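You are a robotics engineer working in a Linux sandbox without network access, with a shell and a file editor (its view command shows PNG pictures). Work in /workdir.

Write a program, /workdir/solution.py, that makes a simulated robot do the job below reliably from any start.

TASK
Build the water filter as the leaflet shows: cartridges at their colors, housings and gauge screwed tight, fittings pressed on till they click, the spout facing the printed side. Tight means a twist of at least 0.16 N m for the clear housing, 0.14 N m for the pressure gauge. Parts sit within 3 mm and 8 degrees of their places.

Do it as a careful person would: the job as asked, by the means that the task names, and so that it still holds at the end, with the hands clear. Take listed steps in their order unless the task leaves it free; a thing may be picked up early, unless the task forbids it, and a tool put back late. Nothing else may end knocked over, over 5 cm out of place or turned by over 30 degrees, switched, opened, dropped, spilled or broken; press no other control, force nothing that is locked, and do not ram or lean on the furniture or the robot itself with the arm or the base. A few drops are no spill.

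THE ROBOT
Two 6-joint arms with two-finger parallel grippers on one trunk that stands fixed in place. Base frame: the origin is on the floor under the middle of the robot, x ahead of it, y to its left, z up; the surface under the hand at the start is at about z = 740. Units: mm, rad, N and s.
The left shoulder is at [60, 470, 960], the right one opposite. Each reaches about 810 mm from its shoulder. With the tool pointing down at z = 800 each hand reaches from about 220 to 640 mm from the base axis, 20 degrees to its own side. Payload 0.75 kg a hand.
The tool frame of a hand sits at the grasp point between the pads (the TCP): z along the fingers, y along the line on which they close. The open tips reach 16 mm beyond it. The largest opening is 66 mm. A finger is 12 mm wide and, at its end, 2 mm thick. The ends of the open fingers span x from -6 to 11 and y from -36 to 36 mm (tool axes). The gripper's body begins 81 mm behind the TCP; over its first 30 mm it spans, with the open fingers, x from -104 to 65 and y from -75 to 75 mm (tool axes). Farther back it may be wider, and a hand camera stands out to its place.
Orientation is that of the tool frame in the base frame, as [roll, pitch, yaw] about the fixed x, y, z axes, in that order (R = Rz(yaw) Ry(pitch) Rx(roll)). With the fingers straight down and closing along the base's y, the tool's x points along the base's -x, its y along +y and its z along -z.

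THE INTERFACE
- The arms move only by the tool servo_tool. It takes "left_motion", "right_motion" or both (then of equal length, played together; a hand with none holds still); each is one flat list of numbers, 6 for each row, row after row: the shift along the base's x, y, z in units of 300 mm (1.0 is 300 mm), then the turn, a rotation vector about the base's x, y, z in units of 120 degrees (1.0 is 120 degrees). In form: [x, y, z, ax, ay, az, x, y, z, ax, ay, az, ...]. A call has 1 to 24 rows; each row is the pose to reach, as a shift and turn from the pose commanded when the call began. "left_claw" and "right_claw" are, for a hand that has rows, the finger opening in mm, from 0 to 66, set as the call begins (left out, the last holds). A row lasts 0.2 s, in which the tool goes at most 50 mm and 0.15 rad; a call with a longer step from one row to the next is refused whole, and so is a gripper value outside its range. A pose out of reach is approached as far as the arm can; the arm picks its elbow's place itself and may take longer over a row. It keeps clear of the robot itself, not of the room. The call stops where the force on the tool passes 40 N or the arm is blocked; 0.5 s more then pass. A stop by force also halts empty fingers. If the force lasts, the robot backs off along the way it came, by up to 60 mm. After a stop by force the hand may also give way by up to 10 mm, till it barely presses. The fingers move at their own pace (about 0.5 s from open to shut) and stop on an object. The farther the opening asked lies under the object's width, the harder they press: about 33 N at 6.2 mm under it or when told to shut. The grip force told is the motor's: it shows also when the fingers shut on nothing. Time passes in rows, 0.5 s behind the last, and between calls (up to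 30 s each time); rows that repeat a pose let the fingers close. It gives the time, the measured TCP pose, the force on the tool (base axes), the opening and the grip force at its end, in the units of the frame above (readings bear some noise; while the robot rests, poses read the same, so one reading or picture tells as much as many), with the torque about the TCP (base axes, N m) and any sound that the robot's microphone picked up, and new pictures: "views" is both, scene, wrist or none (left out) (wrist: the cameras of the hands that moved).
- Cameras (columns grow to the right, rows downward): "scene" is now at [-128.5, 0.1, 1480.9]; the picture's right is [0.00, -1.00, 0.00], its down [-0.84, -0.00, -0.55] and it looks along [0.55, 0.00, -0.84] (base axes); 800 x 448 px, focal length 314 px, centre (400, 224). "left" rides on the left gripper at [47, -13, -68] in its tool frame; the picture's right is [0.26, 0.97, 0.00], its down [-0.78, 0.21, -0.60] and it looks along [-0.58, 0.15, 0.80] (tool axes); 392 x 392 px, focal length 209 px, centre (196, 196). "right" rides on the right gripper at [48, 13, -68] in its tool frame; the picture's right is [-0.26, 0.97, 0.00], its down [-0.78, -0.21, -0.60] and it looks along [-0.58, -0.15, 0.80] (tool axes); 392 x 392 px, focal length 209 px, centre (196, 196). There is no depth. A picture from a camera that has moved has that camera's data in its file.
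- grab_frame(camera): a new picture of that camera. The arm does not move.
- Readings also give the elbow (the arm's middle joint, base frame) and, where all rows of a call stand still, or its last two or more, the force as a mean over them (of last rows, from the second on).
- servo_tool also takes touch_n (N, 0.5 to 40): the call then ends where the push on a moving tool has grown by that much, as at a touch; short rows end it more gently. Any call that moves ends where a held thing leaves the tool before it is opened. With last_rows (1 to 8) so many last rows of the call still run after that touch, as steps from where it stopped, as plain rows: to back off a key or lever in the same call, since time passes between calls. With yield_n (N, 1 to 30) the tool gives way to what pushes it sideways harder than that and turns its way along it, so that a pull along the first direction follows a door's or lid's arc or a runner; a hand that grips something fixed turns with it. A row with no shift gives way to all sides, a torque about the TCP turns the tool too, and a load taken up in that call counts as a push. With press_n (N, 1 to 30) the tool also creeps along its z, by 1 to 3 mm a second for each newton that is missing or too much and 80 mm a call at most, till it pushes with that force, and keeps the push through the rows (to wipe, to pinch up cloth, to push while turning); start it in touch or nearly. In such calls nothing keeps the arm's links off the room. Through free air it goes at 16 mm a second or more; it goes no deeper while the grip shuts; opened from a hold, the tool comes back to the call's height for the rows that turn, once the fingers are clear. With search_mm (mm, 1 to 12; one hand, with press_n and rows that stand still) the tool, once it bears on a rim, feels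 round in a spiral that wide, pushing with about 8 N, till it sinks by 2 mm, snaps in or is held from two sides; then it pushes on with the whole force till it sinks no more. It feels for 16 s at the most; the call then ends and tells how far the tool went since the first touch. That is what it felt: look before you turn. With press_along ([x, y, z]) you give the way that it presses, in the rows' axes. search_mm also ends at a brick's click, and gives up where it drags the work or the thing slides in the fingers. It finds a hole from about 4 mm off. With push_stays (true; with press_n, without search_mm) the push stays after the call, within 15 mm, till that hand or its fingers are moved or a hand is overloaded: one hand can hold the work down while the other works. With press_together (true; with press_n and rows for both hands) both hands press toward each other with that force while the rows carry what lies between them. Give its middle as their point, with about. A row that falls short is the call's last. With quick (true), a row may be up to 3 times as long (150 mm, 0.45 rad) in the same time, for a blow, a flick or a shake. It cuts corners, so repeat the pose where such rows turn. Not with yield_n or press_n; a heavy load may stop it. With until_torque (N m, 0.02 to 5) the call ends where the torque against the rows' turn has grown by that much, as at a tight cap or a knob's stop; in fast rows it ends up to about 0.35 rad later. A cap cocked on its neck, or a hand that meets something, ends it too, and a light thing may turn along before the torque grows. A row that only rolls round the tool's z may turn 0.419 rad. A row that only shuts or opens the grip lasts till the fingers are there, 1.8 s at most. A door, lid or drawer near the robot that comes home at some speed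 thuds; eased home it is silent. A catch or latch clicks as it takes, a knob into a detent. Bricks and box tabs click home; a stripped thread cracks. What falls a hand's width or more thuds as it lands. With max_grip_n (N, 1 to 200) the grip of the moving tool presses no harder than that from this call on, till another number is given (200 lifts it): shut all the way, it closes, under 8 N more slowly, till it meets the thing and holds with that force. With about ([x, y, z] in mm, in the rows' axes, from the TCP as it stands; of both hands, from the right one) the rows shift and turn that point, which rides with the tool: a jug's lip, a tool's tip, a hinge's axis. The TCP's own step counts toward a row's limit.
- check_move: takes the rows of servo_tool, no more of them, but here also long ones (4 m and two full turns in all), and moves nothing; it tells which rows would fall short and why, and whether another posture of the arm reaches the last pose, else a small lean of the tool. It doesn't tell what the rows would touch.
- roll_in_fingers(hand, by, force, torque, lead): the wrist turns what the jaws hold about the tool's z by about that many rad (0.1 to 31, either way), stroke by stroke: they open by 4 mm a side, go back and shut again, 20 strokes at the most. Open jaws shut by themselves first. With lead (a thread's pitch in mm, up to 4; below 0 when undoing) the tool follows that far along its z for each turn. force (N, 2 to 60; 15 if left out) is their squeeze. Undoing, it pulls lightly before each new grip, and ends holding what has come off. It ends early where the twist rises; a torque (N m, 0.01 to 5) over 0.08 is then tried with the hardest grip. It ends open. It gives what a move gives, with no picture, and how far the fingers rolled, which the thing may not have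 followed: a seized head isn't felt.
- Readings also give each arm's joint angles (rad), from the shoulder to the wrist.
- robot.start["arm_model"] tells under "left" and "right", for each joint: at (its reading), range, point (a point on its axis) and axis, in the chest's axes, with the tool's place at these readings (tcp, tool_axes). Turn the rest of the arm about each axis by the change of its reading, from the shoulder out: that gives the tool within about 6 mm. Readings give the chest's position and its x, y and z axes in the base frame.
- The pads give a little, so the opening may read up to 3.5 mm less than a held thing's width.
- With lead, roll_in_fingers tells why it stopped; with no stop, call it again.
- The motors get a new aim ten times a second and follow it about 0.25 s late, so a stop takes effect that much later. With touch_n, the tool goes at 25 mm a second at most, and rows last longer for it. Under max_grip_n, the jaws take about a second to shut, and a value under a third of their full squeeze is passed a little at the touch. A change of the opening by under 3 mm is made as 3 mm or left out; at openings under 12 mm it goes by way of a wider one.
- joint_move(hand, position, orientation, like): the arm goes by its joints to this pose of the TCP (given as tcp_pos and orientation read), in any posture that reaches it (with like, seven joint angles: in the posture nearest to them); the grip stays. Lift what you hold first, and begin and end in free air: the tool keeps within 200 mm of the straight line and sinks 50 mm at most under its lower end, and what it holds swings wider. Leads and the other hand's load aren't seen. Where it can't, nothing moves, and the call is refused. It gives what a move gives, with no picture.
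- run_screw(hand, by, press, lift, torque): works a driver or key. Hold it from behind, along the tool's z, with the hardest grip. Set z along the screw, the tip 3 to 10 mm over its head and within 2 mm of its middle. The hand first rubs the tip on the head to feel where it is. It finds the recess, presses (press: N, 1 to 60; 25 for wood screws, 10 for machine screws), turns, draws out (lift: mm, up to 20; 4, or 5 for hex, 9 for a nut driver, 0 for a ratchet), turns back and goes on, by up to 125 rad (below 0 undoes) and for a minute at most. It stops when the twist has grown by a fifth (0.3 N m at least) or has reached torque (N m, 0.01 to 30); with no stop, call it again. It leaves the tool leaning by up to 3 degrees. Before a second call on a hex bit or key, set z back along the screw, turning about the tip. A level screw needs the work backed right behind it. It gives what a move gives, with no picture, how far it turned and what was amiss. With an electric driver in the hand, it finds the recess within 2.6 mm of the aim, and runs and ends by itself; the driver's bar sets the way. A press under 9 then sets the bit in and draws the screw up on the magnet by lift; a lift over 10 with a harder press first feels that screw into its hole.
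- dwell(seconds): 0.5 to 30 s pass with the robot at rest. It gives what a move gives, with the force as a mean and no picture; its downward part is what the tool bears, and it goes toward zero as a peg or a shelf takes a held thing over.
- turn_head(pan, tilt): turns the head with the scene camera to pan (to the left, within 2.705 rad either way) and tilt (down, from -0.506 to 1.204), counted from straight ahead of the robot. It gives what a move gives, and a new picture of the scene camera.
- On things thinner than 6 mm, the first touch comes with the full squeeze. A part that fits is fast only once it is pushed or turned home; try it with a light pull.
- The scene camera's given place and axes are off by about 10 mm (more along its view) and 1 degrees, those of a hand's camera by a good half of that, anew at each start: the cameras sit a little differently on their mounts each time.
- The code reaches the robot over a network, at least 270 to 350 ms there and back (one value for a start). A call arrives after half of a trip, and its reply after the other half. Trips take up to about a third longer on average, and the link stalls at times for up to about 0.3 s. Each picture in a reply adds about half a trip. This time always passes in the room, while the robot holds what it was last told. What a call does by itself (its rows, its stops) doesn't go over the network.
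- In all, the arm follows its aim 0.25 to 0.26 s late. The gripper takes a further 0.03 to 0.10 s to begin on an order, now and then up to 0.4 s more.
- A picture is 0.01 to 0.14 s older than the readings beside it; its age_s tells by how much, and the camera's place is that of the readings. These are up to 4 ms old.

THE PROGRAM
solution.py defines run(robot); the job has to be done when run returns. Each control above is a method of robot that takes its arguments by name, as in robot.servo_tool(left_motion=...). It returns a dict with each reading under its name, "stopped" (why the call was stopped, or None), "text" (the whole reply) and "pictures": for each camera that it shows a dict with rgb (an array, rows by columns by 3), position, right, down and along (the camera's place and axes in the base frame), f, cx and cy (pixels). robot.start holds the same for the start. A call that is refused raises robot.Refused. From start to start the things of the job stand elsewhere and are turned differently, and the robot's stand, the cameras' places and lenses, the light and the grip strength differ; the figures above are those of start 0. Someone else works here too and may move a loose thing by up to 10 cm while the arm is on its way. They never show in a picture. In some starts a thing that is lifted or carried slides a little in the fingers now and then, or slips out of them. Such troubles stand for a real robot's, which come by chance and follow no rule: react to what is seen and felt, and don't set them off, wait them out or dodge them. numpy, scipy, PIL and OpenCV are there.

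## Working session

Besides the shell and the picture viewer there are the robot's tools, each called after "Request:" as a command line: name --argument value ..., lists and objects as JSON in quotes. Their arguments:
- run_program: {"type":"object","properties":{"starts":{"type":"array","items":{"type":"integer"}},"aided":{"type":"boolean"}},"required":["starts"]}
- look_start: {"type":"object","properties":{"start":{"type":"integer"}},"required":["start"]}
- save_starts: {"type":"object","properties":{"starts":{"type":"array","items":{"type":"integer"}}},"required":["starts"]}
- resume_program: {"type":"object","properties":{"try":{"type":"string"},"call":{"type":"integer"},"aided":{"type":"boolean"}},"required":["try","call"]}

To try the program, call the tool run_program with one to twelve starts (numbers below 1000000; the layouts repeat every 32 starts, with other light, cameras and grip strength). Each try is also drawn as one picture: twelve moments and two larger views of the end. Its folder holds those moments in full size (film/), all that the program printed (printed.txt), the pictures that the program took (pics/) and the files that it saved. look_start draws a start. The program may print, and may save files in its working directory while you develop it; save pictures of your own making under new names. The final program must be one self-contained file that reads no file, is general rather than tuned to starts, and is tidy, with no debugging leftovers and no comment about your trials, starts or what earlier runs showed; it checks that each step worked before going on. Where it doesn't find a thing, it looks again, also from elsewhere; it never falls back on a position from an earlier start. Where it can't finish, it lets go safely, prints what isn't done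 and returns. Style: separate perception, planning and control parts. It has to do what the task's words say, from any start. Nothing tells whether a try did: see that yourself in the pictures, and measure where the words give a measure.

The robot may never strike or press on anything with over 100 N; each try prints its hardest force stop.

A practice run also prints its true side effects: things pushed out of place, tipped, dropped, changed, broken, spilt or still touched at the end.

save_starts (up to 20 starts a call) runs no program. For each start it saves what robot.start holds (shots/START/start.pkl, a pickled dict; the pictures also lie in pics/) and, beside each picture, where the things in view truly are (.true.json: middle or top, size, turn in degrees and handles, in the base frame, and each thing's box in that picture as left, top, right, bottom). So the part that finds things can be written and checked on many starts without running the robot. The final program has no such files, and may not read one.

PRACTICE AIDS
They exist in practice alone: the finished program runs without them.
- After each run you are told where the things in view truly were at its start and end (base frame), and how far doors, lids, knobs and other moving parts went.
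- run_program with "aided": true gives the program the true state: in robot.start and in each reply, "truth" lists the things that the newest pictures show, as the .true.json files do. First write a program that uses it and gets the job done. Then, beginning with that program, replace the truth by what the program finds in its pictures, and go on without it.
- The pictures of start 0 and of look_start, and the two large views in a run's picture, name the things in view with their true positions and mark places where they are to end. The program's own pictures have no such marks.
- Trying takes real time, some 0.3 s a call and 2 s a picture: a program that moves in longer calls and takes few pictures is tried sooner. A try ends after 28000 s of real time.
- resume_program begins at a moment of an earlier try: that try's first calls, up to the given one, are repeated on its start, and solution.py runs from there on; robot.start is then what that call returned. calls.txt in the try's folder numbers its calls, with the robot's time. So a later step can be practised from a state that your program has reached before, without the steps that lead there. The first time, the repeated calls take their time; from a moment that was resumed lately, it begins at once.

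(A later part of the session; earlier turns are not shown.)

```bash
cd /workdir && cat src/20_view.py
```

```text
# ====================================================================================== perception

# Each material's colour next to that of the table: mean and deviation of (log brightness, red - blue, green excess).
MATERIALS = {
    'wood': ((-0.05, 0.0, 0.0), (0.25, 0.07, 0.025)),
    'white': ((0.70, -0.44, 0.01), (0.22, 0.08, 0.03)),
    'grey': ((0.20, -0.52, 0.0), (0.28, 0.08, 0.03)),
    'black': ((-0.72, -0.34, 0.0), (0.30, 0.12, 0.04)),
    'blue': ((-0.05, -1.35, -0.04), (0.25, 0.25, 0.06)),
    'red': ((-0.35, 0.55, -0.40), (0.35, 0.18, 0.09)),
    'green': ((-0.25, -0.73, 0.48), (0.33, 0.17, 0.11)),
    'orange': ((0.10, 0.78, 0.06), (0.35, 0.16, 0.06)),
    'brass': ((-0.15, 0.50, 0.22), (0.40, 0.25, 0.08)),
    'gleam': ((0.30, -0.32, 0.02), (0.35, 0.12, 0.03)),
    'mirror': ((0.25, -0.30, 0.02), (0.40, 0.13, 0.03)),
    'clear': ((0.20, -0.36, 0.01), (0.20, 0.09, 0.03)),
}
GLARING = ('white', 'gleam', 'mirror')
COLOUR_AXES = np.array([[1 / 3, 1, -0.5], [1 / 3, 0, 1], [1 / 3, -1, -0.5]], np.float32)
EDGE_WEIGHTS = np.array([0.7, 0.8, 0.9], np.float32)
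NEAR_PLANE = 10.0


def colour_of(rgb):
    return np.log(np.asarray(rgb, np.float32) + 12) @ COLOUR_AXES


@dataclass
class Fit:
    """A pose found from an outline, its covariance (own axes), and how much of the outline was really there."""
    pose: np.ndarray
    covariance: np.ndarray
    share: float
    points: int


class View:
    """One picture. `locate` gives its camera's pose; `screens` are (solid, pose) pairs of the robot that may show."""

    def __init__(self, picture, locate, screens):
        self.image = cv2.GaussianBlur(np.asarray(picture['rgb'], np.float32), (0, 0), 0.6)
        self.size = np.array(self.image.shape[1::-1])
        self.focal, self.centre = picture['f'], np.array([picture['cx'], picture['cy']]) - 0.5
        self.locate, self.camera = locate, locate()
        self._screens = [(solid, self.local(T)) for solid, T in screens]
        self.wood = None
        self.cover, self.known = np.ones(self.image.shape[:2], np.float32), {}
        self._likeness = {}

    @property
    def screens(self):
        return [(solid, self.camera @ T) for solid, T in self._screens]

    def local(self, T):
        return inverse(self.camera) @ T

    def project(self, local_points):
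        return local_points[..., :2] / np.maximum(local_points[..., 2:], 1e-6) * self.focal + self.centre

    def pixel(self, points):
        return self.project(carry(inverse(self.camera), points))

    def rays(self, pixels):
        return np.concatenate([(pixels - self.centre) / self.focal, np.ones(pixels.shape[:-1] + (1,))], -1)

    def on_plane(self, pixels, z):
        rays = self.rays(np.asarray(pixels, float)) @ self.camera[:3, :3].T
        return self.camera[:3, 3] + rays * ((z - self.camera[2, 3]) / np.minimum(rays[..., 2:], -1e-3))

    def contains(self, pixels, border=0):
        return ((pixels >= border) & (pixels <= self.size - 1 - border)).all(-1)

    def contour(self, solid, local_pose):
        """The corners of a solid's silhouette in order: in the camera's frame and in pixels."""
        points = carry(local_pose, solid.vertices)
        front = points[:, 2] >= NEAR_PLANE
        if not front.any():
            return None
        if not front.all():
            a, b = points[front][:, None], points[~front][None]
            cuts = a + (b - a) * (a[..., 2:] - NEAR_PLANE) / (a[..., 2:] - b[..., 2:])
            points = np.vstack([points[front], cuts.reshape(-1, 3)])
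        pixels = self.project(points)
        order = cv2.convexHull(pixels.astype(np.float32), returnPoints=False)[:, 0]
        return points[order], pixels[order]

    # ---- regions: which pixels look like a material, and where a shape matches them

    def paint(self, canvas, solid, local_pose, value, shrink=1, corner=(0, 0)):
        contour = self.contour(solid, local_pose)
        if contour is not None:
            pixels = (contour[1] + 0.5) / shrink - 0.5 - corner
            cv2.fillConvexPoly(canvas, (pixels.clip(-3e4, 3e4) * 16).round().astype(np.int32), value, shift=4)

    def mask(self, pieces, margin=0):
        canvas = np.zeros(self.cover.shape, np.uint8)
        for solid, T in pieces:
            self.paint(canvas, solid, self.local(T), 1)
        return cv2.dilate(canvas, np.ones((2 * margin + 1,) * 2, np.uint8)) > 0

    def ignore(self, mask):
        self.restore(self.cover * ~mask, self.known)

    def discount(self, pieces):
        """Where these pieces show, their own materials are no news."""
        self.restore(self.cover, {material: self.mask([piece for piece in pieces if piece[0].material == material], 2)
                                  for material in MATERIALS})

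    def restore(self, cover, known=None):
        self.cover, self.known = cover, known or {}
        self._likeness = {key: value for key, value in self._likeness.items() if key[1] is None}

    @cached_property
    def colours(self):
        return colour_of(self.image)

    def density(self, material):
        mean, deviation = np.array(MATERIALS[material], np.float32)
        off = (self.colours - self.wood - mean) / deviation
        if material in GLARING:
            off[..., 0] = np.minimum(off[..., 0], 0.5)
        return (1 + (off ** 2).sum(-1) / 12) ** -7.5

    def likeness(self, material, shrink=None):
        """How surely each pixel shows the material; when shrunk, ignored pixels count as nothing."""
        key = material, shrink
        if key not in self._likeness:
            if key == ('any', None):
                self._likeness[key] = np.ones_like(self.cover)
            elif shrink is None:
                own = self.density(material)
                self._likeness[key] = own / (own + (material != 'wood') * self.density('wood') + 0.02)
            else:
                news = np.where(self.known.get(material, False), 0, self.likeness(material) * self.cover)
                self._likeness[key] = cv2.resize(news, None, fx=1 / shrink, fy=1 / shrink, interpolation=cv2.INTER_AREA)
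        return self._likeness[key]

    def match(self, solids, T, reach):
        """Slides the shape by up to `reach` pixels; gives the best score (1 is perfect) and the pixel shift."""
        local = self.local(T)
        corners = carry(local, np.vstack([solid.vertices for solid in solids]))
        pixels = self.project(corners).clip(-60, self.size + 60)
        extent = np.ptp(pixels, axis=0)
        if corners[:, 2].min() < NEAR_PLANE or extent.min() < 1:
            return -1.0, np.zeros(2)
        shrink = 2 ** int(np.clip(np.log2(np.sqrt(extent.prod()) / 28), 0, 3))
        corner = np.floor(pixels.min(0) / shrink).astype(int) - 4
        width, height = (extent / shrink).astype(int) + 10
        materials = sorted({solid.material for solid in solids})
        labels = np.zeros((2 * height, 2 * width), np.uint8)
        centres = carry(T, np.array([solid.vertices.mean(0) for solid in solids]))
        for k in np.lexsort((-length(centres - self.camera[:3, 3]), np.round(centres[:, 2] / 3))):
            self.paint(labels, solids[k], local, materials.index(solids[k].material) + 1, shrink / 2, 2 * corner)
        steps = int(reach / shrink) + 1
        window = (int(width + 2 * steps), int(height + 2 * steps))
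        shift = np.array([[1, 0, steps - corner[0]], [0, 1, steps - corner[1]]], float)

        def correlate(image, template):
            small = cv2.resize(4 * template.astype(np.float32), (width, height), interpolation=cv2.INTER_AREA)
            return cv2.matchTemplate(cv2.warpAffine(image, shift, window, flags=cv2.INTER_NEAREST), small, cv2.TM_CCORR)

        scores, whole = 0.0, np.zeros(labels.shape)
        for k, material in enumerate(materials, 1):
            inside = (labels == k).astype(np.uint8)
            if material != 'mask' and inside.any():
                around = cv2.dilate(inside, np.ones((11, 11), np.uint8)) * (labels == 0)
                weight = np.sqrt(inside.sum())
                scores += correlate(self.likeness(material, shrink),
                                    inside / weight - around * weight / max(around.sum(), 5 * weight))
                whole += inside / weight
        if not whole.any():
            return -1.0, np.zeros(2)
        scores /= 0.2 * whole.sum() + 0.8 * np.maximum(correlate(self.likeness('any', shrink), whole), 0.4 * whole.sum())
        _, best, _, place = cv2.minMaxLoc(scores)
        return best, (np.array(place) - steps) * shrink

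    def slide(self, kind, rest, spot, reach):
        """Best match of a thing resting near `spot`: its score and its spot."""
        score, shift = self.match(kind.look(rest), spot @ kind.rests[rest], reach)
        middle = carry(spot @ kind.rests[rest], kind.middle)
        return score, pose(*(self.on_plane(self.pixel(middle) + shift, middle[2]) - middle)) @ spot

    def search(self, kind, centre, radius, yaws=None, tumbled=False, allowed=lambda point: True):
        """The best places for a thing on the table within `radius` of `centre`: (score, rest, spot)."""
        gap = 0.17 * length(self.camera[:3, 3] - (*centre, TABLE_Z))
        steps = np.arange(-round(radius / gap), round(radius / gap) + 1) * gap
        points = np.array([(centre[0] + dx, centre[1] + dy, TABLE_Z) for dx, dy in product(steps, steps)
                           if np.hypot(dx, dy) <= radius + gap / 2])
        evidence = cv2.dilate(sum(cv2.blur(self.likeness(material, 1), (3, 3)) for material in
                                  {solid.material for solid in kind.solids} - {'mask'}), np.ones((65, 65), np.uint8))
        found = []
        for point, pixel in zip(points, self.pixel(points)):
            if self.contains(pixel, -25) and evidence[tuple(pixel.clip(0, self.size - 1).astype(int)[::-1])] > 0.4:
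                reach = self.focal * min(radius, 0.6 * gap) / length(self.camera[:3, 3] - point)
                for rest in range(len(kind.rests) if tumbled else kind.usual):
                    for yaw in kind.yaws(kind.rests[rest]) if yaws is None else yaws:
                        found.append((*self.slide(kind, rest, on_table(*point[:2], yaw), reach), rest))
        found.sort(key=lambda item: -item[0])
        best = []
        for _, spot, rest in found:
            crowd = sum(length(spot[:2, 3] - other[:2, 3]) < 20 for _, _, other in best)
            if crowd < 4 and len(best) < 24 and length(spot[:2, 3] - centre) < radius + 15 and allowed(spot[:3, 3]):
                score, spot = self.slide(kind, rest, spot, 3)
                best.append((score, rest, spot))
        return sorted(best, key=lambda item: -item[0])

    # ---- edges: the exact pose of a shape from its outline

    def first_hits(self, pieces, pixels):
        """For each pixel the index of the nearest of the pieces (solid, local pose), or -1."""
        rays = self.rays(pixels)
        depth, index = np.full(len(rays), np.inf), np.full(len(rays), -1)
        for k, (solid, T) in enumerate(pieces):
            points = carry(T, solid.vertices)
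            flat = points[:, :2] / np.maximum(points[:, 2:], 1e-3)
            near = np.flatnonzero(((rays[:, :2] >= flat.min(0)) & (rays[:, :2] <= flat.max(0))).all(1))
            if len(near):
                normals = solid.planes[:, :3] @ T[:3, :3].T
                slope = rays[near] @ normals.T + 1e-12
                crossing = (normals @ T[:3, 3] - solid.planes[:, 3]) / slope
                entry = np.where(slope < 0, crossing, 0).max(1)
                hit = (entry < np.where(slope > 0, crossing, np.inf).min(1)) & (entry < depth[near])
                depth[near[hit]], index[near[hit]] = entry[hit], k
        return index

    @staticmethod
    def is_opaque(solid, local_pose):
        """A clear tube mirrors when it is seen at a grazing angle."""
        if solid.material != 'clear':
            return True
        sight, axis = carry(local_pose, solid.vertices.mean(0)), local_pose[:3, :3] @ solid.axis
        return abs(sight @ axis) > 0.8 * length(sight)

    def outline(self, solids, T, others):
        """Visible outline points: in the thing's frame, in pixels, their normals and the colour step across them.

        At the edge of a mirror the step is not known beforehand (NaN).
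        """
        local = self.local(T)
        pieces = [(solid, local) for solid in solids if self.is_opaque(solid, local)]
        samples = [(np.zeros(0, int), np.zeros((0, 3)), np.zeros((0, 2)), np.zeros((0, 2)))]
        for k, (solid, _) in enumerate(pieces):
            contour = self.contour(solid, local) if solid.sharp else None
            if contour is None:
                continue
            corners, pixels = contour
            sides = np.roll(pixels, -1, 0) - pixels
            lengths = length(sides) + 1e-9
            ends = np.cumsum(lengths)
            along = np.arange(1.2, ends[-1], 2.5)
            i = np.searchsorted(ends, along)
            share = (1 - (ends[i] - along) / lengths[i])[:, None]
            a, b = corners[i], np.roll(corners, -1, 0)[i]
            points = ((1 - share) * a / a[:, 2:] + share * b / b[:, 2:]) / ((1 - share) / a[:, 2:] + share / b[:, 2:])
            sample = (np.full(len(i), k), points, pixels[i] + share * sides[i], sides[i, ::-1] * (1, -1) / lengths[i, None])
            samples.append([column[self.contains(sample[2], 4)] for column in sample])
        owner, points, pixels, normals = map(np.concatenate, zip(*samples))
        pieces += [(solid, self.local(place)) for solid, place in others if self.is_opaque(solid, self.local(place))]
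        hits = self.first_hits(pieces, np.vstack([pixels + normals * step for step in (-2, -0.7, 0.7, 3)])).reshape(4, -1)
        names = np.array([solid.material for solid, _ in pieces] + ['white' if solids[0].material == 'wood' else 'wood'])
        names = np.where(names == 'clear', 'mirror', names)
        colours = np.array([MATERIALS.get(name, MATERIALS['wood'])[0] for name in names]) * EDGE_WEIGHTS
        step = colours[hits[2]] - colours[hits[1]]
        mirror = (names[hits[1]] == 'mirror') & (names[hits[2]] != 'mirror')
        good = ((hits[1] == owner) & ((length(step) > 0.15) | mirror) & (names[hits[::2]] == names[hits[1::2]]).all(0)
                & (names[hits] != 'mask').all(0))
        step[mirror] = np.nan
        return carry(inverse(local), points[good]), pixels[good], normals[good], step[good]

    def edge_offsets(self, pixels, normals, steps, reach):
        """How far along each normal the expected colour step really lies, and how clear it is."""
        offsets = np.arange(-reach - 2, reach + 2.01, 0.5)
        grid = pixels[:, None] + normals[:, None] * offsets[:, None]
        grids = [(grid + side * (normals[:, ::-1] * (-1, 1))[:, None]).astype(np.float32) for side in (-1, 0, 1)]
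        rgb = sum(cv2.remap(self.image, g[..., 0], g[..., 1], cv2.INTER_LINEAR, borderMode=cv2.BORDER_REPLICATE)
                  for g in grids) / 3
        colours = colour_of(rgb) * EDGE_WEIGHTS
        change, offsets = colours[:, 4:] - colours[:, :-4], offsets[2:-2]
        size = np.nan_to_num(length(steps), nan=0.45)[:, None]
        wanted = np.where(np.isnan(steps[:, :1]), length(change), np.einsum('nsc,nc->ns', change, steps / size))
        clarity = (wanted - 0.5 * np.sqrt(np.maximum((change ** 2).sum(2) - wanted ** 2, 0))) / size
        peak = (wanted[:, 1:-1] >= wanted[:, 2:]) & (wanted[:, 1:-1] > wanted[:, :-2])
        merit = peak * clarity[:, 1:-1].clip(0, 0.5) * np.exp(-0.8 * (offsets[1:-1] / reach) ** 2)
        rows, best = np.arange(len(pixels)), merit.argmax(1) + 1
        around = rgb[rows[:, None], best[:, None] + np.arange(-1, 6)]
        rise = np.diff(np.einsum('nsc,nc->ns', around, around[:, -1] - around[:, 0])).clip(0) ** 2 + 1e-6
        return (offsets[best] + rise @ np.arange(-1.25, 1.3, 0.5) / rise.sum(1),
                ((clarity[rows, best] * (merit[rows, best - 1] > 0) - 0.06) / 0.2).clip(0, 1))

    def evidence(self, solids, T, others, reach):
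        """For each outline point: how it shifts across the outline with the pose, where the edge is, and how clear."""
        points, pixels, normals, steps = self.outline(solids, T, others)
        if len(points) < 6:
            return np.zeros((0, 6)), np.zeros(0), np.zeros(0)
        local = self.local(T)
        seen = carry(local, points)
        pull = (self.focal / seen[:, 2:] * np.c_[normals, -(normals * seen[:, :2]).sum(1) / seen[:, 2]]) @ local[:3, :3]
        return np.c_[pull, np.cross(points, pull)], *self.edge_offsets(pixels, normals, steps, reach)

    def fit(self, solids, expected, covariance, others=(), **options):
        return fit_outline([(self, others)], solids, expected, covariance, **options)


def fit_outline(sights, solids, expected, covariance, start=None, reaches=(8, 5, 3, 2.5), tries=1, enough=0.88):
    """Fits the outline of solids, given their expected pose and its covariance in their own axes.

    `sights` are views, each with the other pieces that may show in it. While too little of the outline is met, the fit
    starts anew from a jittered pose.
    """
    best, dice = None, np.random.default_rng(0)
    start = expected if start is None else start
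    jitter = np.linalg.inv(np.linalg.inv(covariance) + np.linalg.inv(spread(6, 4)))
    for attempt in range(tries):
        offset = dice.multivariate_normal(np.zeros(6), jitter) * (attempt > 0)
        fit = converge(sights, solids, expected, covariance, start @ twist(offset), reaches)
        if best is None or fit.share > best.share:
            best = fit
        if best.share >= enough:
            break
    return best


def converge(sights, solids, expected, covariance, T, reaches):
    prior = np.linalg.inv(covariance)
    for reach in reaches:
        J, offsets, clarity = map(np.concatenate, zip(*(view.evidence(solids, T, others, reach) for view, others in sights)))
        if not len(J):
            return Fit(expected, covariance, 0.0, 0)
        error, move = between(expected, T), np.zeros(6)
        for scale in np.geomspace(reach, max(reach / 5, 0.6), 6):
            weights = clarity / (1 + ((offsets - J @ move) / scale) ** 2) ** 2 / max(scale, 1) ** 2
            information = J.T @ (J * weights[:, None]) + prior
            move = np.linalg.solve(information, J.T @ (weights * offsets) - prior @ error)
        T = T @ twist(move)
    good = (np.abs(offsets - J @ move) < 1) & (clarity > 0.2)
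    return Fit(T, np.linalg.inv(information), good.mean(), int(good.sum()))


def match_in_space(views, solids, T, middle, reach):
    """Slides a shape by up to `reach` mm in each view; gives its score and its pose where the lines of sight meet."""
    centre, across, scores = carry(T, middle), [], []
    origins = np.array([view.camera[:3, 3] for view in views])
    for view, origin in zip(views, origins):
        score, shift = view.match(solids, T, view.focal * reach / length(centre - origin))
        ray = view.camera[:3, :3] @ view.rays(view.pixel(centre) + shift)
        across.append(np.eye(3) - np.outer(ray, ray) / (ray @ ray))
        scores.append(score)
    across = np.array(across)
    step = np.linalg.solve(across.sum(0) + 0.002 * np.eye(3), np.einsum('vij,vj->i', across, origins - centre))
    miss = length(np.einsum('vij,vj->vi', across, origins - centre - step)).mean()
    return np.mean(scores) - miss / 40, pose(*step) @ T
```

```bash
cd /workdir && cat src/24_world.py
```

```text
UNCONFIRMED = 25.0
WORK_AREA = (500, 50), 700
SLIPS = [(pivot, sag) for sag in (0, 6) for pivot in (0, 6, -6, 14, -14, 24, -24, 36, -36)]


class World:
    """What is known of the table and the things on it."""

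    def __init__(self, start):
        self.calibration = Calibration(start)
        self.table = Thing(TABLE)
        self.leaflet = Thing(LEAFLET)
        self.base = Thing(BASE)
        self.parts = [Thing(kind) for kind in PARTS]
        self.refuted = []
        self.tumbled = False
        self.wood = {}

    def loose(self, kind=None):
        return [thing for thing in self.parts if thing.mount is None and thing.pose is not None and kind in (None, thing.kind)]

    def missing(self, kind=None):
        return [thing for thing in self.parts if thing.pose is None and kind in (None, thing.kind)]

    def doubtful(self):
        return [thing for thing in self.loose() if thing.doubt >= UNCONFIRMED]

    def pieces(self, without=()):
        things = [self.base, self.leaflet, *self.parts]
        return [piece for thing in things if thing.pose is not None and thing not in without for piece in thing.pieces]

    def lies_on_table(self, points, margin):
        return (np.abs(carry(inverse(self.table.pose), points)[..., :2]) < TABLE.vertices.max(0)[:2] - margin).all(-1)

    def view(self, reading, camera):
        """The picture of a reading, with the camera's true pose and the table's colour in it."""
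        picture, screens = reading['pictures'][camera], [(PLATFORM, np.eye(4))]
        if camera in HANDS:
            q = joint_reading(reading, camera)
            screens += [(solid, self.calibration.tool(camera, q)) for solid in finger_solids(reading[camera + '_gripper_width'])]
            view = View(picture, lambda: self.calibration.camera(camera, q), screens)
        else:
            view = View(picture, lambda: self.calibration.scene_camera(picture), screens)
        view.ignore(view.mask(screens, 2))
        top = self.table.pieces if self.table.pose is not None else [(box((350, 700), (-450, 450), (-1, 0), 'wood'), on_table(0, 0))]
        bare = view.mask(top) & ~view.mask(screens + self.pieces(), 4)
        if bare.sum() > 15000 or camera not in self.wood:
            self.wood[camera] = np.median(view.colours[bare if bare.any() else view.cover > 0], 0)
        view.wood = self.wood[camera]
        return view

    # ---- furniture, base and calibration

    def find_furniture(self, view):
        """Finds the leaflet and the table in an overview."""
        flat = spread((40, 40, 0.1), (0.01, 0.01, 5))
        found = view.search(LEAFLET, (730, 50), 300, yaws=np.arange(-40, 41, 4) * DEG)
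        self.leaflet.pose = view.fit(LEAFLET.solids, found[0][2], flat).pose
        _, spot = max((view.slide(TABLE, 0, on_table(610, 0, yaw), 50) for yaw in np.arange(-20, 21, 2) * DEG),
                      key=lambda item: item[0])
        self.table.pose = view.fit(TABLE.solids, spot, flat, self.leaflet.pieces + view.screens,
                                   reaches=(24, 16, 10, 5, 3)).pose

    def move_base(self, shift, turn, spot=None):
        """The base may have moved by about that much (mm, degrees), maybe to a known spot."""
        self.calibration.loosen_base(shift, turn, spot)
        self.base.pose = self.calibration.base
        for thing in self.parts:
            if thing.mount is not None:
                thing.pose = self.base.pose @ thing.mount

    def observe_base(self, view, least_share, **options):
        fit = self.calibration.observe(view, BASE.solids, lambda: inverse(view.locate()) @ self.calibration.base,
                                       spread(0.3, 0.1), least_share, others=self.pieces([self.base]) + view.screens, **options)
        self.move_base(0, 0)
        return fit is not None

    def search_base(self, view, centre, radius, yaws=None):
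        """The spot at which the base, with what is built on it, fits the picture best."""
        mounted = [solid.moved(thing.mount) for thing in self.parts if thing.mount is not None for solid in thing.kind.solids]
        built = Kind(BASE.name, BASE.solids + mounted, round=False)
        spots = [spot @ turn for _, _, spot in view.search(built, centre, radius, yaws=yaws)[:4]
                 for turn in [np.eye(4)] + [rot_z(np.pi)] * (yaws is None)]
        fits = [view.fit(built.solids, spot, spread((10, 10, 3), (1, 1, 4)), view.screens) for spot in spots]
        best = max(fits, key=lambda fit: fit.share, default=None)
        return None if best is None else on_table(*best.pose[:2, 3], heading(best.pose))

    def find_base(self, view):
        """Measures the base where it is believed to be; failing that, searches the picture for it."""
        if self.base.pose is not None:
            self.move_base(1, 0.4)
            if self.observe_base(view, 0.7, tries=3):
                return True
        before = self.calibration.state.copy(), self.calibration.covariance.copy()
        spot = self.search_base(view, (450, 50) if self.base.pose is None else self.base.pose[:2, 3], 200)
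        if spot is None:
            return False
        self.move_base(10, 4, spot)
        if self.observe_base(view, 0.6, tries=3):
            return True
        self.calibration.state, self.calibration.covariance = before
        self.move_base(0, 0)
        return False

    def calibrate(self, overview, readings):
        """Learns the errors of arms and cameras from an overview and each hand's pictures; tells how many were of use."""
        calibration, used = self.calibration, {}
        for rough in (True, False):
            calibration.forget()
            self.observe_base(self.view(overview, 'scene'), 0.6)
            for hand, series in readings.items():
                view = self.view(series[0], hand)
                view.image = np.mean([self.view(reading, hand).image for reading in series], 0)
                calibration.observe(view, finger_solids(series[0][hand + '_gripper_width']),
                                    lambda: inverse(calibration.mount(hand)), spread(0.1, 0.15), 0.6,
                                    reaches=(20, 14, 10, 6, 4, 2.5), tries=12, enough=0.95)
            for hand, series in readings.items():
                used[hand] = 0
                for reading in series:
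                    view = self.view(reading, hand)
                    found = view.search(BASE, self.base.pose[:2, 3], 50,
                                        yaws=heading(self.base.pose) + np.array([-5, 0, 5]) * DEG) if rough else []
                    used[hand] += self.observe_base(view, 0.78, start=found[0][2] if found else None, tries=8,
                                                    reaches=(14, 10, 6, 4, 2.5) if rough else (5, 3, 2))
        return used

    # ---- parts

    def may_lie(self, kind, point):
        """Whether such a part may be at this point: on the table, within reach, not under the leaflet, not disproved."""
        x, y, _ = carry(inverse(self.leaflet.pose), point)
        return (self.lies_on_table(point, 5) and (x < 15 or abs(y) > 222)
                and min(length(point[:2] - shoulder[:2, 3]) for shoulder in SHOULDER.values()) < 790
                and not any(kind is other and length(point[:2] - xy) < 25 for other, xy in self.refuted))

    def discover(self, view, centre, radius):
        """Looks for the parts whose places are not known, among the pixels that nothing else explains."""
        cover = view.cover.copy()
        view.ignore(view.mask(self.pieces(), 1))
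        for least in (0.62, 0.45, 0.33):
            for kind in dict.fromkeys(thing.kind for thing in self.missing()):
                for thing in self.missing(kind):
                    found = view.search(kind, centre, radius, None, self.tumbled, lambda point: self.may_lie(kind, point))
                    if not found or found[0][0] < least:
                        break
                    _, thing.rest, spot = found[0]
                    thing.pose, thing.doubt = spot @ kind.rests[thing.rest], UNCONFIRMED
                    view.ignore(view.mask(thing.pieces, 1))
        view.restore(cover)

    def disprove(self, thing):
        """The part is not where it was believed to be."""
        if thing.doubt >= UNCONFIRMED:
            self.refuted.append((thing.kind, thing.spot[:2, 3]))
        thing.pose = None

    def exposure(self, view, thing):
        """The share of the thing that the view should show."""
        points = carry(thing.pose, thing.kind.vertices[::7] * 0.9 + 0.1 * thing.kind.vertices.mean(0))
        pieces = [(solid, view.local(T)) for solid, T in thing.pieces + view.screens + self.pieces([thing])]
        pixels = view.pixel(points)
        return np.mean(view.contains(pixels, 3) & (view.first_hits(pieces, pixels) < len(thing.pieces)))

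    def review(self, view):
        """Checks in an overview that the loose parts are still in their places, and looks for those that are not."""
        gone = [thing for thing in self.loose() if thing.rest is not None and self.exposure(view, thing) > 0.8
                and view.slide(thing.kind, thing.rest, thing.spot, 4)[0] < thing.kind.least_score(thing.rest)
                and self.fit_resting(view, thing, thing.rest, thing.spot).share < thing.kind.least_share + 0.2]
        for thing in gone:
            thing.pose = None
        self.discover(view, *WORK_AREA)

    def inspect(self, view, reach=380):
        """Measures the loose parts that a hand's camera sees well and that are not known as exactly yet."""
        for thing in self.loose():
            distance = length(view.camera[:3, 3] - thing.pose[:3, 3])
            if distance < min(reach, 120 * thing.doubt) and self.exposure(view, thing) > 0.8:
                self.refine(view, thing, thing.doubt)

    def right_end(self, view, thing, T):
        """1 if the end that faces the camera looks as it should with the part at T, -1 if like the other one, else 0."""
        kind, sight = thing.kind, carry(inverse(T), view.camera[:3, 3])
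        if not (self.tumbled and kind.hollow) or abs(sight[2]) < 0.4 * length(sight):
            return 0
        angles, z = np.linspace(0, 2 * np.pi, 16, endpoint=False), kind.solids[0].vertices[:, 2].max() * (sight[2] > 0)
        pixels = view.pixel(carry(T, [(r * np.cos(a), r * np.sin(a), z) for r in kind.hollow[:2] for a in angles]))
        pieces = [(solid, view.local(place)) for solid, place in [(kind.solids[0], T)] + self.pieces([thing]) + view.screens]
        seen = (view.contains(pixels) & (view.first_hits(pieces, pixels) == 0)).reshape(2, -1).all(0)
        if seen.sum() < 6:
            return 0
        first, second = view.colours[tuple(np.rint(pixels).clip(0, view.size - 1).astype(int).T[::-1])][:, 0].reshape(2, -1)
        return 1 if (np.mean((second - first)[seen]) > kind.hollow[2]) == (sight[2] < 0) else -1

    def fit(self, views, thing, solids, expected, covariance, **options):
        others = self.pieces([thing])
        return fit_outline([(view, others + view.screens) for view in views], solids, expected, covariance, **options)

    def fit_resting(self, view, thing, rest, spot):
        """The spot of a thing that rests on the table, by its outline."""
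        resting = thing.kind.rests[rest]
        turns = len(thing.kind.yaws(resting)) > 1
        return self.fit([view], thing, [solid.moved(resting) for solid in thing.kind.look(rest)], spot,
                        spread((5, 5, 0.3), (0.3, 0.3, 12 if turns else 0.01)), tries=2)

    @staticmethod
    def convinces(thing, score, rest, fit):
        """The poorer the colours and the shorter the outline, the plainer it has to be; less will do where nothing moved."""
        kind, unmoved = thing.kind, (np.abs(between(thing.spot, fit.pose)) < np.repeat((2.5, 5 * DEG), 3)).all()
        least = kind.least_share + np.clip(kind.least_score(rest) - score, -0.12, 0.12) + 0.02 * max(0, 20 - fit.points)
        return fit.points >= 12 and fit.share >= max(0.36, least - 0.15 * (unmoved and thing.doubt < UNCONFIRMED))

    def refine(self, view, thing, radius):
        """Finds the thing near where it is believed to be and measures it."""
        if thing.rest is None:
            return self.measure(view, thing, spread(1.5, 3))
        kind, cover = thing.kind, view.cover.copy()
        view.ignore(view.mask([(solid, T) for solid, T in self.pieces([thing])
                               if length(carry(T, solid.vertices.mean(0))[:2] - thing.spot[:2, 3]) > 10], 1))
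        score, spot = view.slide(kind, thing.rest, thing.spot, 4)
        found = [(score, thing.rest, spot)]
        if radius >= UNCONFIRMED:
            found = view.search(kind, thing.spot[:2, 3], radius, tumbled=self.tumbled)[:6]
        found = [item for item in found if item[0] > max(kind.least_score(item[1]), found[0][0] - 0.12)]
        view.restore(cover)
        fits = [(score, rest, self.fit_resting(view, thing, rest, spot))
                for score, rest, spot in found + [(score, thing.rest, thing.spot)]]
        fits = [(score + fit.share - 0.05 * (rest != thing.rest), rest, fit.pose) for score, rest, fit in fits
                if self.convinces(thing, score, rest, fit)]
        if not fits:
            return False
        _, rest, spot = max(fits, key=lambda item: item[0])
        if self.right_end(view, thing, spot @ kind.rests[rest]) < 0:
            rest, spot = (2, 1, 0)[rest], spot @ rot_z(np.pi)
            spot = self.fit_resting(view, thing, rest, spot).pose
        thing.pose, thing.rest = on_table(*spot[:2, 3], heading(spot)) @ kind.rests[rest], rest
        thing.doubt = length(view.camera[:3, 3] - spot[:3, 3]) / 150
        return True

    def askew(self, views, thing, point, seeds=()):
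        """The best fit of a part that lies anyhow near a point or near one of the seed poses."""
        kind, dice = thing.kind, np.random.default_rng(0)
        solids, centred = kind.look(not seeds), pose(*-kind.middle)
        for view in views:
            view.discount(self.pieces([thing]))
        turns = [rot_z(yaw) @ rest for rest in kind.rests for yaw in kind.yaws(rest)[::1 + (kind.height > 50)]]
        turns = [frame(turn[:3, :3], point) for turn in turns] + [pose(*point) @ twist(np.r_[0, 0, 0, turn])
                                                                  for turn in dice.normal(0, 1.3, (40, 3))]
        guesses = [match_in_space(views, solids, turn @ centred, kind.middle, 70) for turn in turns]
        for blur in (18, 12, 7):
            guesses = sorted(guesses, key=lambda item: -item[0])[:8]
            guesses += [match_in_space(views, solids, T @ pose(*kind.middle) @ twist(np.r_[0, 0, 0, turn]) @ centred, kind.middle, 12)
                        for _, T in guesses for turn in dice.normal(0, blur * DEG, (5, 3))]
        for view in views:
            view.restore(view.cover)
        doubt = covariance_at(centred, spread(4, (12, 12, 0.01 if kind.round else 12)))
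        fits = [self.fit(views, thing, solids, T, doubt)
                for T in [T for _, T in sorted(guesses, key=lambda item: -item[0])[:10]] + list(seeds)]
        fits = [fit for fit in fits if carry(fit.pose, kind.vertices)[:, 2].min() > TABLE_Z - 3]
        return max(fits, key=lambda fit: fit.share * min(1, fit.points / 40), default=Fit(None, None, 0.0, 0))

    def identify(self, views, thing, point, seeds=()):
        """Finds a tumbled part near a point: resting on the table if that explains all views, or else askew."""
        kind, resting = thing.kind, 0.0
        if thing.pose is not None and thing.rest is not None and self.refine(views[0], thing, UNCONFIRMED):
            resting = self.fit(views, thing, kind.look(thing.rest), thing.pose, spread(0.7, 0.7)).share
        if resting < kind.least_share + 0.25:
            fit = self.askew(views, thing, point, seeds)
            if fit.points >= 30 and fit.share > max(resting, kind.least_share) + 0.1:
                if resting == 0 or length(carry(fit.pose, kind.middle) - carry(thing.pose, kind.middle)) > 9:
                    wrong = sum(self.right_end(view, thing, fit.pose) for view in views) < 0
                    if wrong:
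                        fit = self.fit(views, thing, kind.solids, kind.flipped(fit.pose), spread((2, 2, 6), (4, 4, 0.01)), tries=6)
                    thing.pose, thing.rest, thing.doubt = fit.pose, None, 3.0
                return True
        return resting >= kind.least_share - 0.1

    def measure(self, view, thing, covariance, turns=(0,)):
        """Measures a part by its outline, trying it at these turns; False if it is not about where expected."""
        fit = max((self.fit([view], thing, thing.kind.solids, thing.pose @ rot_z(turn), covariance, tries=4) for turn in turns),
                  key=lambda fit: fit.points * (1 - 0.45 / max(fit.share, 0.01)))
        if fit.share < thing.kind.least_share or fit.points < 12:
            return False
        thing.pose = fit.pose
        if thing.mount is not None:
            thing.mount = inverse(self.base.pose) @ fit.pose
        return True

    def seat(self, place):
        """Takes the part to be on its seat."""
        place.part.pose, place.part.mount = self.base.pose @ place.seat, place.seat

    def centre_of(self, view, place):
        """The middle of a part that stands upright, with some play, on its post."""
        if view is not None:
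            self.seat(place)
            self.measure(view, place.part, spread((0.6, 0.6, 0.3), (0.1, 0.1, 0.01)))
        return carry(place.part.pose, place.kind.middle)

    def sits(self, view, place):
        """Whether the view shows the part on its seat. A spout that is not pressed on yet may face any way."""
        thing, play = place.part, bool(place.fixing) and not place.fixed
        swivels = play and thing.kind is SPOUT
        self.seat(place)
        if not self.measure(view, thing, spread((0.6, 0.6, 2), (2, 2, 0.01 if thing.kind.round else 8)),
                            np.arange(0, 360, 15 if swivels else 360) * DEG):
            return False
        error = between(place.seat, thing.mount @ rot_z(place.turn_left * swivels))
        low, high = (PLATE_TOP - place.lodge - 4, 5) if play else (-2.5, 2.5)
        return length(error[:2]) < 2.5 and low < error[2] < high and length(error[3:]) < 7.5 * DEG

    def caught(self, views, place):
        """Looks for a part that hangs too high or askew on its place, or lies beside it."""
        seeds = [self.base.pose @ place.mount(z) @ twist(np.r_[0, 0, 0, tilt, 0] * DEG)
                 for z in np.arange(place.entry + 2, place.lodge, -8) for tilt in ((0, 0), (14, 0), (-14, 0), (0, 14), (0, -14))]
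        return self.identify(views, place.part, carry(self.base.pose @ place.seat, place.kind.middle), seeds)

    def measure_held(self, view, thing, pads):
        """The pose of a part in the fingers; that it slid or pivoted is believed only if that fits clearly better."""
        held, solids = inverse(pads) @ thing.pose, thing.kind.solids
        best = self.fit([view], thing, solids, thing.pose, covariance_at(held, spread((0.8, 0.3, 0.8), (0.5, 0.7, 1))))
        to_beat, points = best.share + 0.1, 0.9 * best.points
        for pivot, sag in SLIPS:
            if to_beat > 0.97:
                break
            fit = self.fit([view], thing, solids, raised(pads, -sag) @ rot_y(pivot * DEG) @ held,
                           covariance_at(held, spread((2, 0.3, 2.5), (0.7, 4, 2))), reaches=(12, 8, 5, 3, 2.5))
            if fit.share > to_beat and fit.points > points:
                best, to_beat, points = fit, fit.share + 0.02, 0.9 * fit.points
        return best if best.share >= thing.kind.least_share and best.points >= 12 else None
```

```bash
cd /workdir && cat src/40_control.py && cat t79.py t78.py x_only.py
```

```text
# ========================================================================================= control

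class Mishap(Exception):
    """A step did not go as it should."""


class Overload(Mishap):
    """The robot stopped at its force limit; in a stretched arm, friction makes up most of that force."""


TROUBLES = Mishap, ValueError, RuntimeError, cv2.error


class Link:
    """The connection to the robot, its newest reading, and whether a click was heard."""

    def __init__(self, robot):
        self.robot, self.reading, self.clicked = robot, robot.start, False

    def call(self, control, **arguments):
        try:
            self.reading = getattr(self.robot, control)(**arguments)
        except self.robot.Refused as refusal:
            raise Mishap(f'{control} was refused: {refusal}')
        self.clicked |= any(word in str(self.reading.get('heard', '')) for word in ('snap', 'click'))
        return self.reading

    def overview(self):
        return self.call('turn_head', pan=0.0, tilt=0.87)


STIFFNESS = np.array([43, 265, 227, 10.4, 37.1, 10.4])
EVERY_JOINT = np.ones(6)


class Arm:
    """One soft arm. A joint moves only once its command is beyond the edge of a band of friction around it.

    Poses are true tool poses; `point` is the point of the tool frame that has to be exact.
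    """

    def __init__(self, link, hand, calibration):
        self.link, self.hand, self.calibration = link, hand, calibration
        self.bias, self.drag = np.zeros((2, 6)), 5.0
        self.resync()

    def read(self, name):
        return self.link.reading[f'{self.hand}_{name}']

    @property
    def q(self):
        return joint_reading(self.link.reading, self.hand)

    @property
    def tool(self):
        return self.calibration.tool(self.hand, self.q)

    @property
    def width(self):
        return self.read('gripper_width')

    def posture(self, T):
        q = self.calibration.joints(self.hand, T)
        if not ((q > JOINT_LOW) & (q < JOINT_HIGH)).all():
            raise Mishap('a pose is out of reach')
        return q

    def error(self, T, point):
        tool = self.tool
        return np.r_[carry(T, point) - carry(tool, point), rotation_vector(T @ inverse(tool))]

    def edge(self, q, direction):
        """How far the commands lead the joints when these just slide in the given directions (0: rest mid-band)."""
        weight = gravity_torques(q)
        middle = weight * (0, -0.16, -0.09, -0.56, -0.3, 0) + (0, -0.17, 0, 0, 0, 0)
        half = np.array([0.16, 0.5 + 0.08 * abs(weight[1]), 0.44, 0.15, 0.22, 0.21])
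        return (middle + direction * half) * DEG + self.bias[0] * (1 - direction) / 2 + self.bias[1] * (1 + direction) / 2

    def bearing(self):
        """The upward force on the tool, from the torque of the shoulder, less that joint's friction on the way down."""
        axes, origins, frames = joint_axes(self.q)
        return -axes[1] @ np.cross(origins[3], self.read('ft_force')) / length(frames[-1][:2, 3]) - self.drag

    # ---- commands

    def resync(self):
        """Makes the robot's commanded pose a known one, at which the arm rests."""
        self.command = self.q + self.edge(self.q, 0 * EVERY_JOINT)
        T = SHOULDER[self.hand] @ forward(self.command)
        self.link.call('joint_move', hand=self.hand, position=T[:3, 3].tolist(),
                       orientation=Rotation.from_matrix(T[:3, :3]).as_euler('xyz').tolist(),
                       like=np.insert(self.command * JOINT_SIGN[self.hand], 2, 0).tolist())

    @staticmethod
    def subdivide(commands):
        """The rows that lead through the commands without a step that is too long."""
        rows = []
        for start, end in zip(commands, commands[1:]):
            most_turn, count = (0.4 if np.allclose(start[:5], end[:5], 0, 1e-9) else 0.14), 1
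            while True:
                poses = forward(np.linspace(start, end, count + 1))
                steps = np.array([between(A, B) for A, B in zip(poses, poses[1:])])
                excess = max(length(steps[:, :3]).max() / 45, length(steps[:, 3:]).max() / most_turn,
                             np.abs(end - start).max() / count / 0.4)
                if excess <= 1:
                    break
                count = int(count * excess) + 1
            rows += list(np.linspace(start, end, count + 1)[1:])
        return rows

    def send(self, commands, claw=None, **options):
        """Plays joint commands. False if a torque limit ended them."""
        rows = self.subdivide([self.command, *commands])
        if claw is not None:
            options[self.hand + '_claw'] = float(claw)
        while rows:
            count, start = len(rows) if len(rows) <= 24 else 18, forward(self.command)
            motion = [np.r_[(T - start)[:3, 3] / 300, rotation_vector(T @ inverse(start)) / (120 * DEG)]
                      for T in forward(rows[:count])]
            reading = self.link.call('servo_tool', **{self.hand + '_motion': np.ravel(motion).tolist()}, **options)
            self.command, rows = rows[count - 1], rows[count:]
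            if reading['stopped'] or 'out of reach' in reading['text']:
                miss = between(forward(self.command), forward(self.q))
                self.resync()
                if 'the torque grew' in str(reading['stopped']):
                    return False
                if 'passed its limit' in str(reading['stopped']):
                    raise Overload(reading['stopped'])
                if reading['stopped'] or length(miss[:3]) > 20 or length(miss[3:]) > 0.2:
                    raise Mishap(reading['stopped'] or 'a pose is out of reach')
        return True

    def follow(self, postures, **options):
        """Goes through free air by way of these postures, and learns about friction from where it ends."""
        start = self.q
        steps = np.diff([start, *postures], axis=0)
        commands = [q + self.edge(q, (step / max(0.04 * np.abs(step).max(), 0.02 * DEG)).clip(-1, 1))
                    for q, step in zip(postures, steps)]
        self.send(commands + commands[-1:], **options)
        last, direction = steps[-1], np.sign(steps[-1])
        miss = self.command - self.q - self.edge(self.q, direction)
        sliding = np.abs(last) > max(0.15 * DEG, 0.04 * np.abs(last).max())
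        for joint in np.flatnonzero(sliding & (np.abs(miss) < 0.6 * DEG)):
            self.bias[int(last[joint] > 0), joint] += 0.15 * miss[joint]
        self.bias = self.bias.clip(-0.35 * DEG, 0.35 * DEG)
        if last[1] > 0.2 * DEG and self.q[1] - start[1] > DEG:
            self.drag += 0.3 * self.bearing()

    def line(self, T, step=12.0, **options):
        start = self.tool
        change = between(start, T)
        count = int(max(length(change[:3]) / step, length(change[3:]) / 0.12)) + 1
        self.follow([self.posture(blend(start, T, share)) for share in np.linspace(0, 1, count + 1)[1:]], **options)

    def relax(self):
        self.send([self.q + self.edge(self.q, 0 * EVERY_JOINT)])

    def photograph(self):
        self.send([self.command], views='wrist')
        return self.link.reading

    def grip(self, force):
        self.send([self.command] * (4 if force > 100 else 8 if force > 8 else 14), claw=0, max_grip_n=force)

    def open(self, opening):
        self.send([self.command] * 3, claw=opening, max_grip_n=200)

    def roll(self, angle, pace, **options):
        count = int(abs(angle) / pace) + 1
        return self.send(self.command + np.outer(np.linspace(0, angle, count + 1)[1:], np.eye(6)[5]), **options)

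    def strain(self, q, force, point):
        """The command at which the tool, standing at q, presses with the force.

        The elbow rests mid-band, as its friction would read as a large force.
        """
        lead = jacobian(q, point)[:3].T @ force / 1000 / STIFFNESS
        return q + self.edge(q, (lead / (0.3 * DEG)).clip(-1, 1) * (1, 1, 0, 1, 1, 1)) + lead

    def twisting(self):
        """The torque (N m) with which the wrist's last joint pulls beyond its friction."""
        return STIFFNESS[5] * (self.command - self.q - self.edge(self.q, EVERY_JOINT))[5]

    # ---- fine motion

    def correction(self, J, wanted, reluctance, joints):
        """The joint motion that gives the wanted one, preferring joints that are about to slide, and the lead it needs."""
        q, count = self.q, len(joints)
        lead = self.command - q
        slack = np.r_[(self.edge(q, EVERY_JOINT) - lead)[joints], (lead - self.edge(q, -EVERY_JOINT))[joints]].clip(0)
        penalty = np.diag(1 / np.tile(reluctance, 2) / DEG + slack / (0.37 * DEG) ** 2)
        both = nnls(np.vstack([np.hstack([J, -J]), penalty]), np.r_[wanted, np.zeros(2 * count)], maxiter=500)[0]
        motion = both[:count] - both[count:]
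        lead = np.where(motion > 0, slack[:count], -slack[count:]) * np.where(np.abs(motion) > 0.3 * DEG, 1, 0.7)
        return np.where(np.abs(motion) > 0.02 * DEG, 0.8 * motion + lead, 0)

    def nudge(self, T, point):
        weights = 1 / np.array([0.3, 0.3, 0.7, 0.5 * DEG, 0.5 * DEG, 0.7 * DEG])
        self.send([self.command + self.correction(jacobian(self.q, point) * weights[:, None], self.error(T, point) * weights,
                                                  np.full(6, 1.5), np.arange(6))])

    def settle(self, T, point, tolerance=0.7, tries=8):
        for _ in range(tries):
            if length(self.error(T, point) / (1, 1, 2, 1.7 * DEG, 1.7 * DEG, 2.5 * DEG)) < tolerance:
                break
            self.nudge(T, point)

    def glide(self, T, point, step=3.0, limit=4.0):
        """Creeps straight down to T until it meets something; gives the height that is left."""
        left = -self.error(T, point)[2]
        for _ in range(12 + int(left)):
            if left < 0.6:
                break
            self.nudge(raised(T, max(0, left - step)), point)
            before, left = left, -self.error(T, point)[2]
            if before - left < 0.3 * min(step, before) and self.bearing() > limit:
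                break
        return left

    def line_up(self, T, point):
        """Sets all joints but the shoulder so that the shoulder alone will bring the tool down to T."""
        weights, others = 1 / np.array([0.2, 0.2, 0.6 * DEG, 0.6 * DEG, DEG]), np.array([0, 2, 3, 4, 5])
        for _ in range(14):
            q = self.q
            resting = (q + self.edge(q, 0 * EVERY_JOINT))[2]
            for _ in range(3):
                q[1] += (carry(T, point) - carry(self.calibration.tool(self.hand, q), point))[2] / jacobian(q, point)[2, 1]
            tool, J, command = self.calibration.tool(self.hand, q), jacobian(q, point), self.command.copy()
            error = np.r_[(carry(T, point) - carry(tool, point))[:2], rotation_vector(T @ inverse(tool))]
            if length(error[:2]) > 0.4 or length(error[2:4]) > 1.2 * DEG:
                J = np.delete(J - np.outer(J[:, 1], J[2] / J[2, 1]), 2, 0)[:, others]
                command[others] += self.correction(J * weights[:, None], error * weights, (0.7, 0.4, 1.5, 1.5, 1.5), others)
            elif abs(command[2] - resting) < 0.15 * DEG:
                break
            if command[2] == self.command[2]:
                command[2] = resting
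            self.send([command])

    def sink(self, T, point, step=2.0, limit=4.0):
        """Lowers the tool by the shoulder alone to the height of T, until it meets something; gives the height left."""
        left = -self.error(T, point)[2]
        for _ in range(30):
            if left < 0.5:
                break
            q, command = self.q, self.command.copy()
            command[1] = max(command[1], (q + self.edge(q, EVERY_JOINT))[1] - 0.1 * DEG)
            command[1] -= min(left, step) / jacobian(q, point)[2, 1]
            self.send([command])
            before, left = left, -self.error(T, point)[2]
            if before - left < 0.3 * min(step, before) and self.bearing() > limit:
                break
        return left

    def enter(self, T, point, depth, limit):
        """Passes through T, exactly just below it, and goes on down by `depth`; gives the depth that is left."""
        self.line(raised(T, 5), 5)
        self.line_up(raised(T, -1), point)
        return self.sink(raised(T, -depth), point, limit=limit)

    def haul(self, poses):
        """Pulls something heavy along the tool poses, taking most of its weight off the table meanwhile."""
        start, lift, stops = self.tool, jacobian(self.q, PAD)[:3].T @ (0, 0, 5) / 1000 / STIFFNESS, 0
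        lead = lift
        for T in raised(np.array([start, start, *poses, poses[-1]]), 2):
            q = self.posture(T)
            command = q + self.edge(q, ((q - self.q) / (0.3 * DEG)).clip(-1, 1)) + lead
            try:
                self.send(np.linspace(self.command, command, 4 + int(abs(q - self.q)[2] / (0.7 * DEG)))[1:])
                lead = (lead + 0.5 * (q - self.q)).clip(-HAUL_TORQUES / STIFFNESS, HAUL_TORQUES / STIFFNESS)
            except Overload:
                lead, stops = lift, stops + 1
                if stops > 3:
                    raise
        self.line(poses[-1])


HAUL_TORQUES = np.array([5, 4, 3, 1.5, 2, 1])
from dv import *
ims=[]
for r,n in (('042_start82',159),('042_start82',161),('042_start82',169),('042_start82',171),('042_start33',169),('042_start37',162)):
    W,v,o=pic(r,n); W.find_base(v); t=[t for t in W.parts if t.kind is SPOUT][0]; p=leaflet_steps()[-1]; p.part=t
    W.sits(v,p)
    ims.append(crop(v,[(SPOUT.solids,t.pose,W.pieces([t])+v.screens)],carry(t.pose,(10,0,70)),100,2,'%s p%d %.0f'%(r[9:],n,-p.turn_left/DEG)))
sheet(ims,3)
from dv import *
import re
def C(d): return {int(l.split()[0]):(l.split()[1],np.array(l.split()[2:],float)) for l in open(d+'/c.txt')}
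for d in sorted(glob.glob(sys.argv[1]+'_*')):
    L=open(d+'/t.txt').read().split('\n'); c=C(d)
    I=[i for i,l in enumerate(L) if l.startswith('STEP spout part seen')]
    for i in I:
        j=next((k for k in range(i+1,len(L)) if L[k].startswith('STEP')),len(L)); B=L[i:j]
        g=[l for l in B if 'gripped' in l]; p=[l for l in B if 'press ' in l]
        if not g or not p: continue
        n0,pn=map(int,re.search(r'\[(\d+) p(\d+) \d+s\]$',g[0]).groups()); n1=int(re.search(r'\[(\d+) p\d+ \d+s\]$',p[0])[1])
        before=[l for l in L[:i] if 'measure p' in l][-1]; after=[l for l in L[j:] if 'measure p' in l][0]
        W,v,o=pic(d.split('/')[1],pn); h='left' if c[n0][0]=='l' else 'right'
        T0=W.calibration.tool(h,c[n0][1][6:12]*DEG); f=T0[:3,2]*(1,1,0); f/=length(f); R=np.array([f,np.cross((0,0,1),f),(0,0,1)])
        print(d[5:],'before est',before.split(']')[0].split()[-1],'true',before.split()[-1],'after true',after.split()[-1],'q',c[n0][1][6:12].round())
        for n in range(n0+1,n1+1):
            if n in c:
                T=W.calibration.tool(h,c[n][1][6:12]*DEG); print('     ',n,(R@(carry(T,PAD)-carry(T0,PAD))).round(1),(R@rotation_vector(T@inverse(T0))/DEG).round(1),(R@c[n][1][12:15]).round())

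ONLY = [SPOUT]
def SETUP(job):
    adv = job.advance
    job.advance = lambda place: place.kind not in ONLY or adv(place)
```

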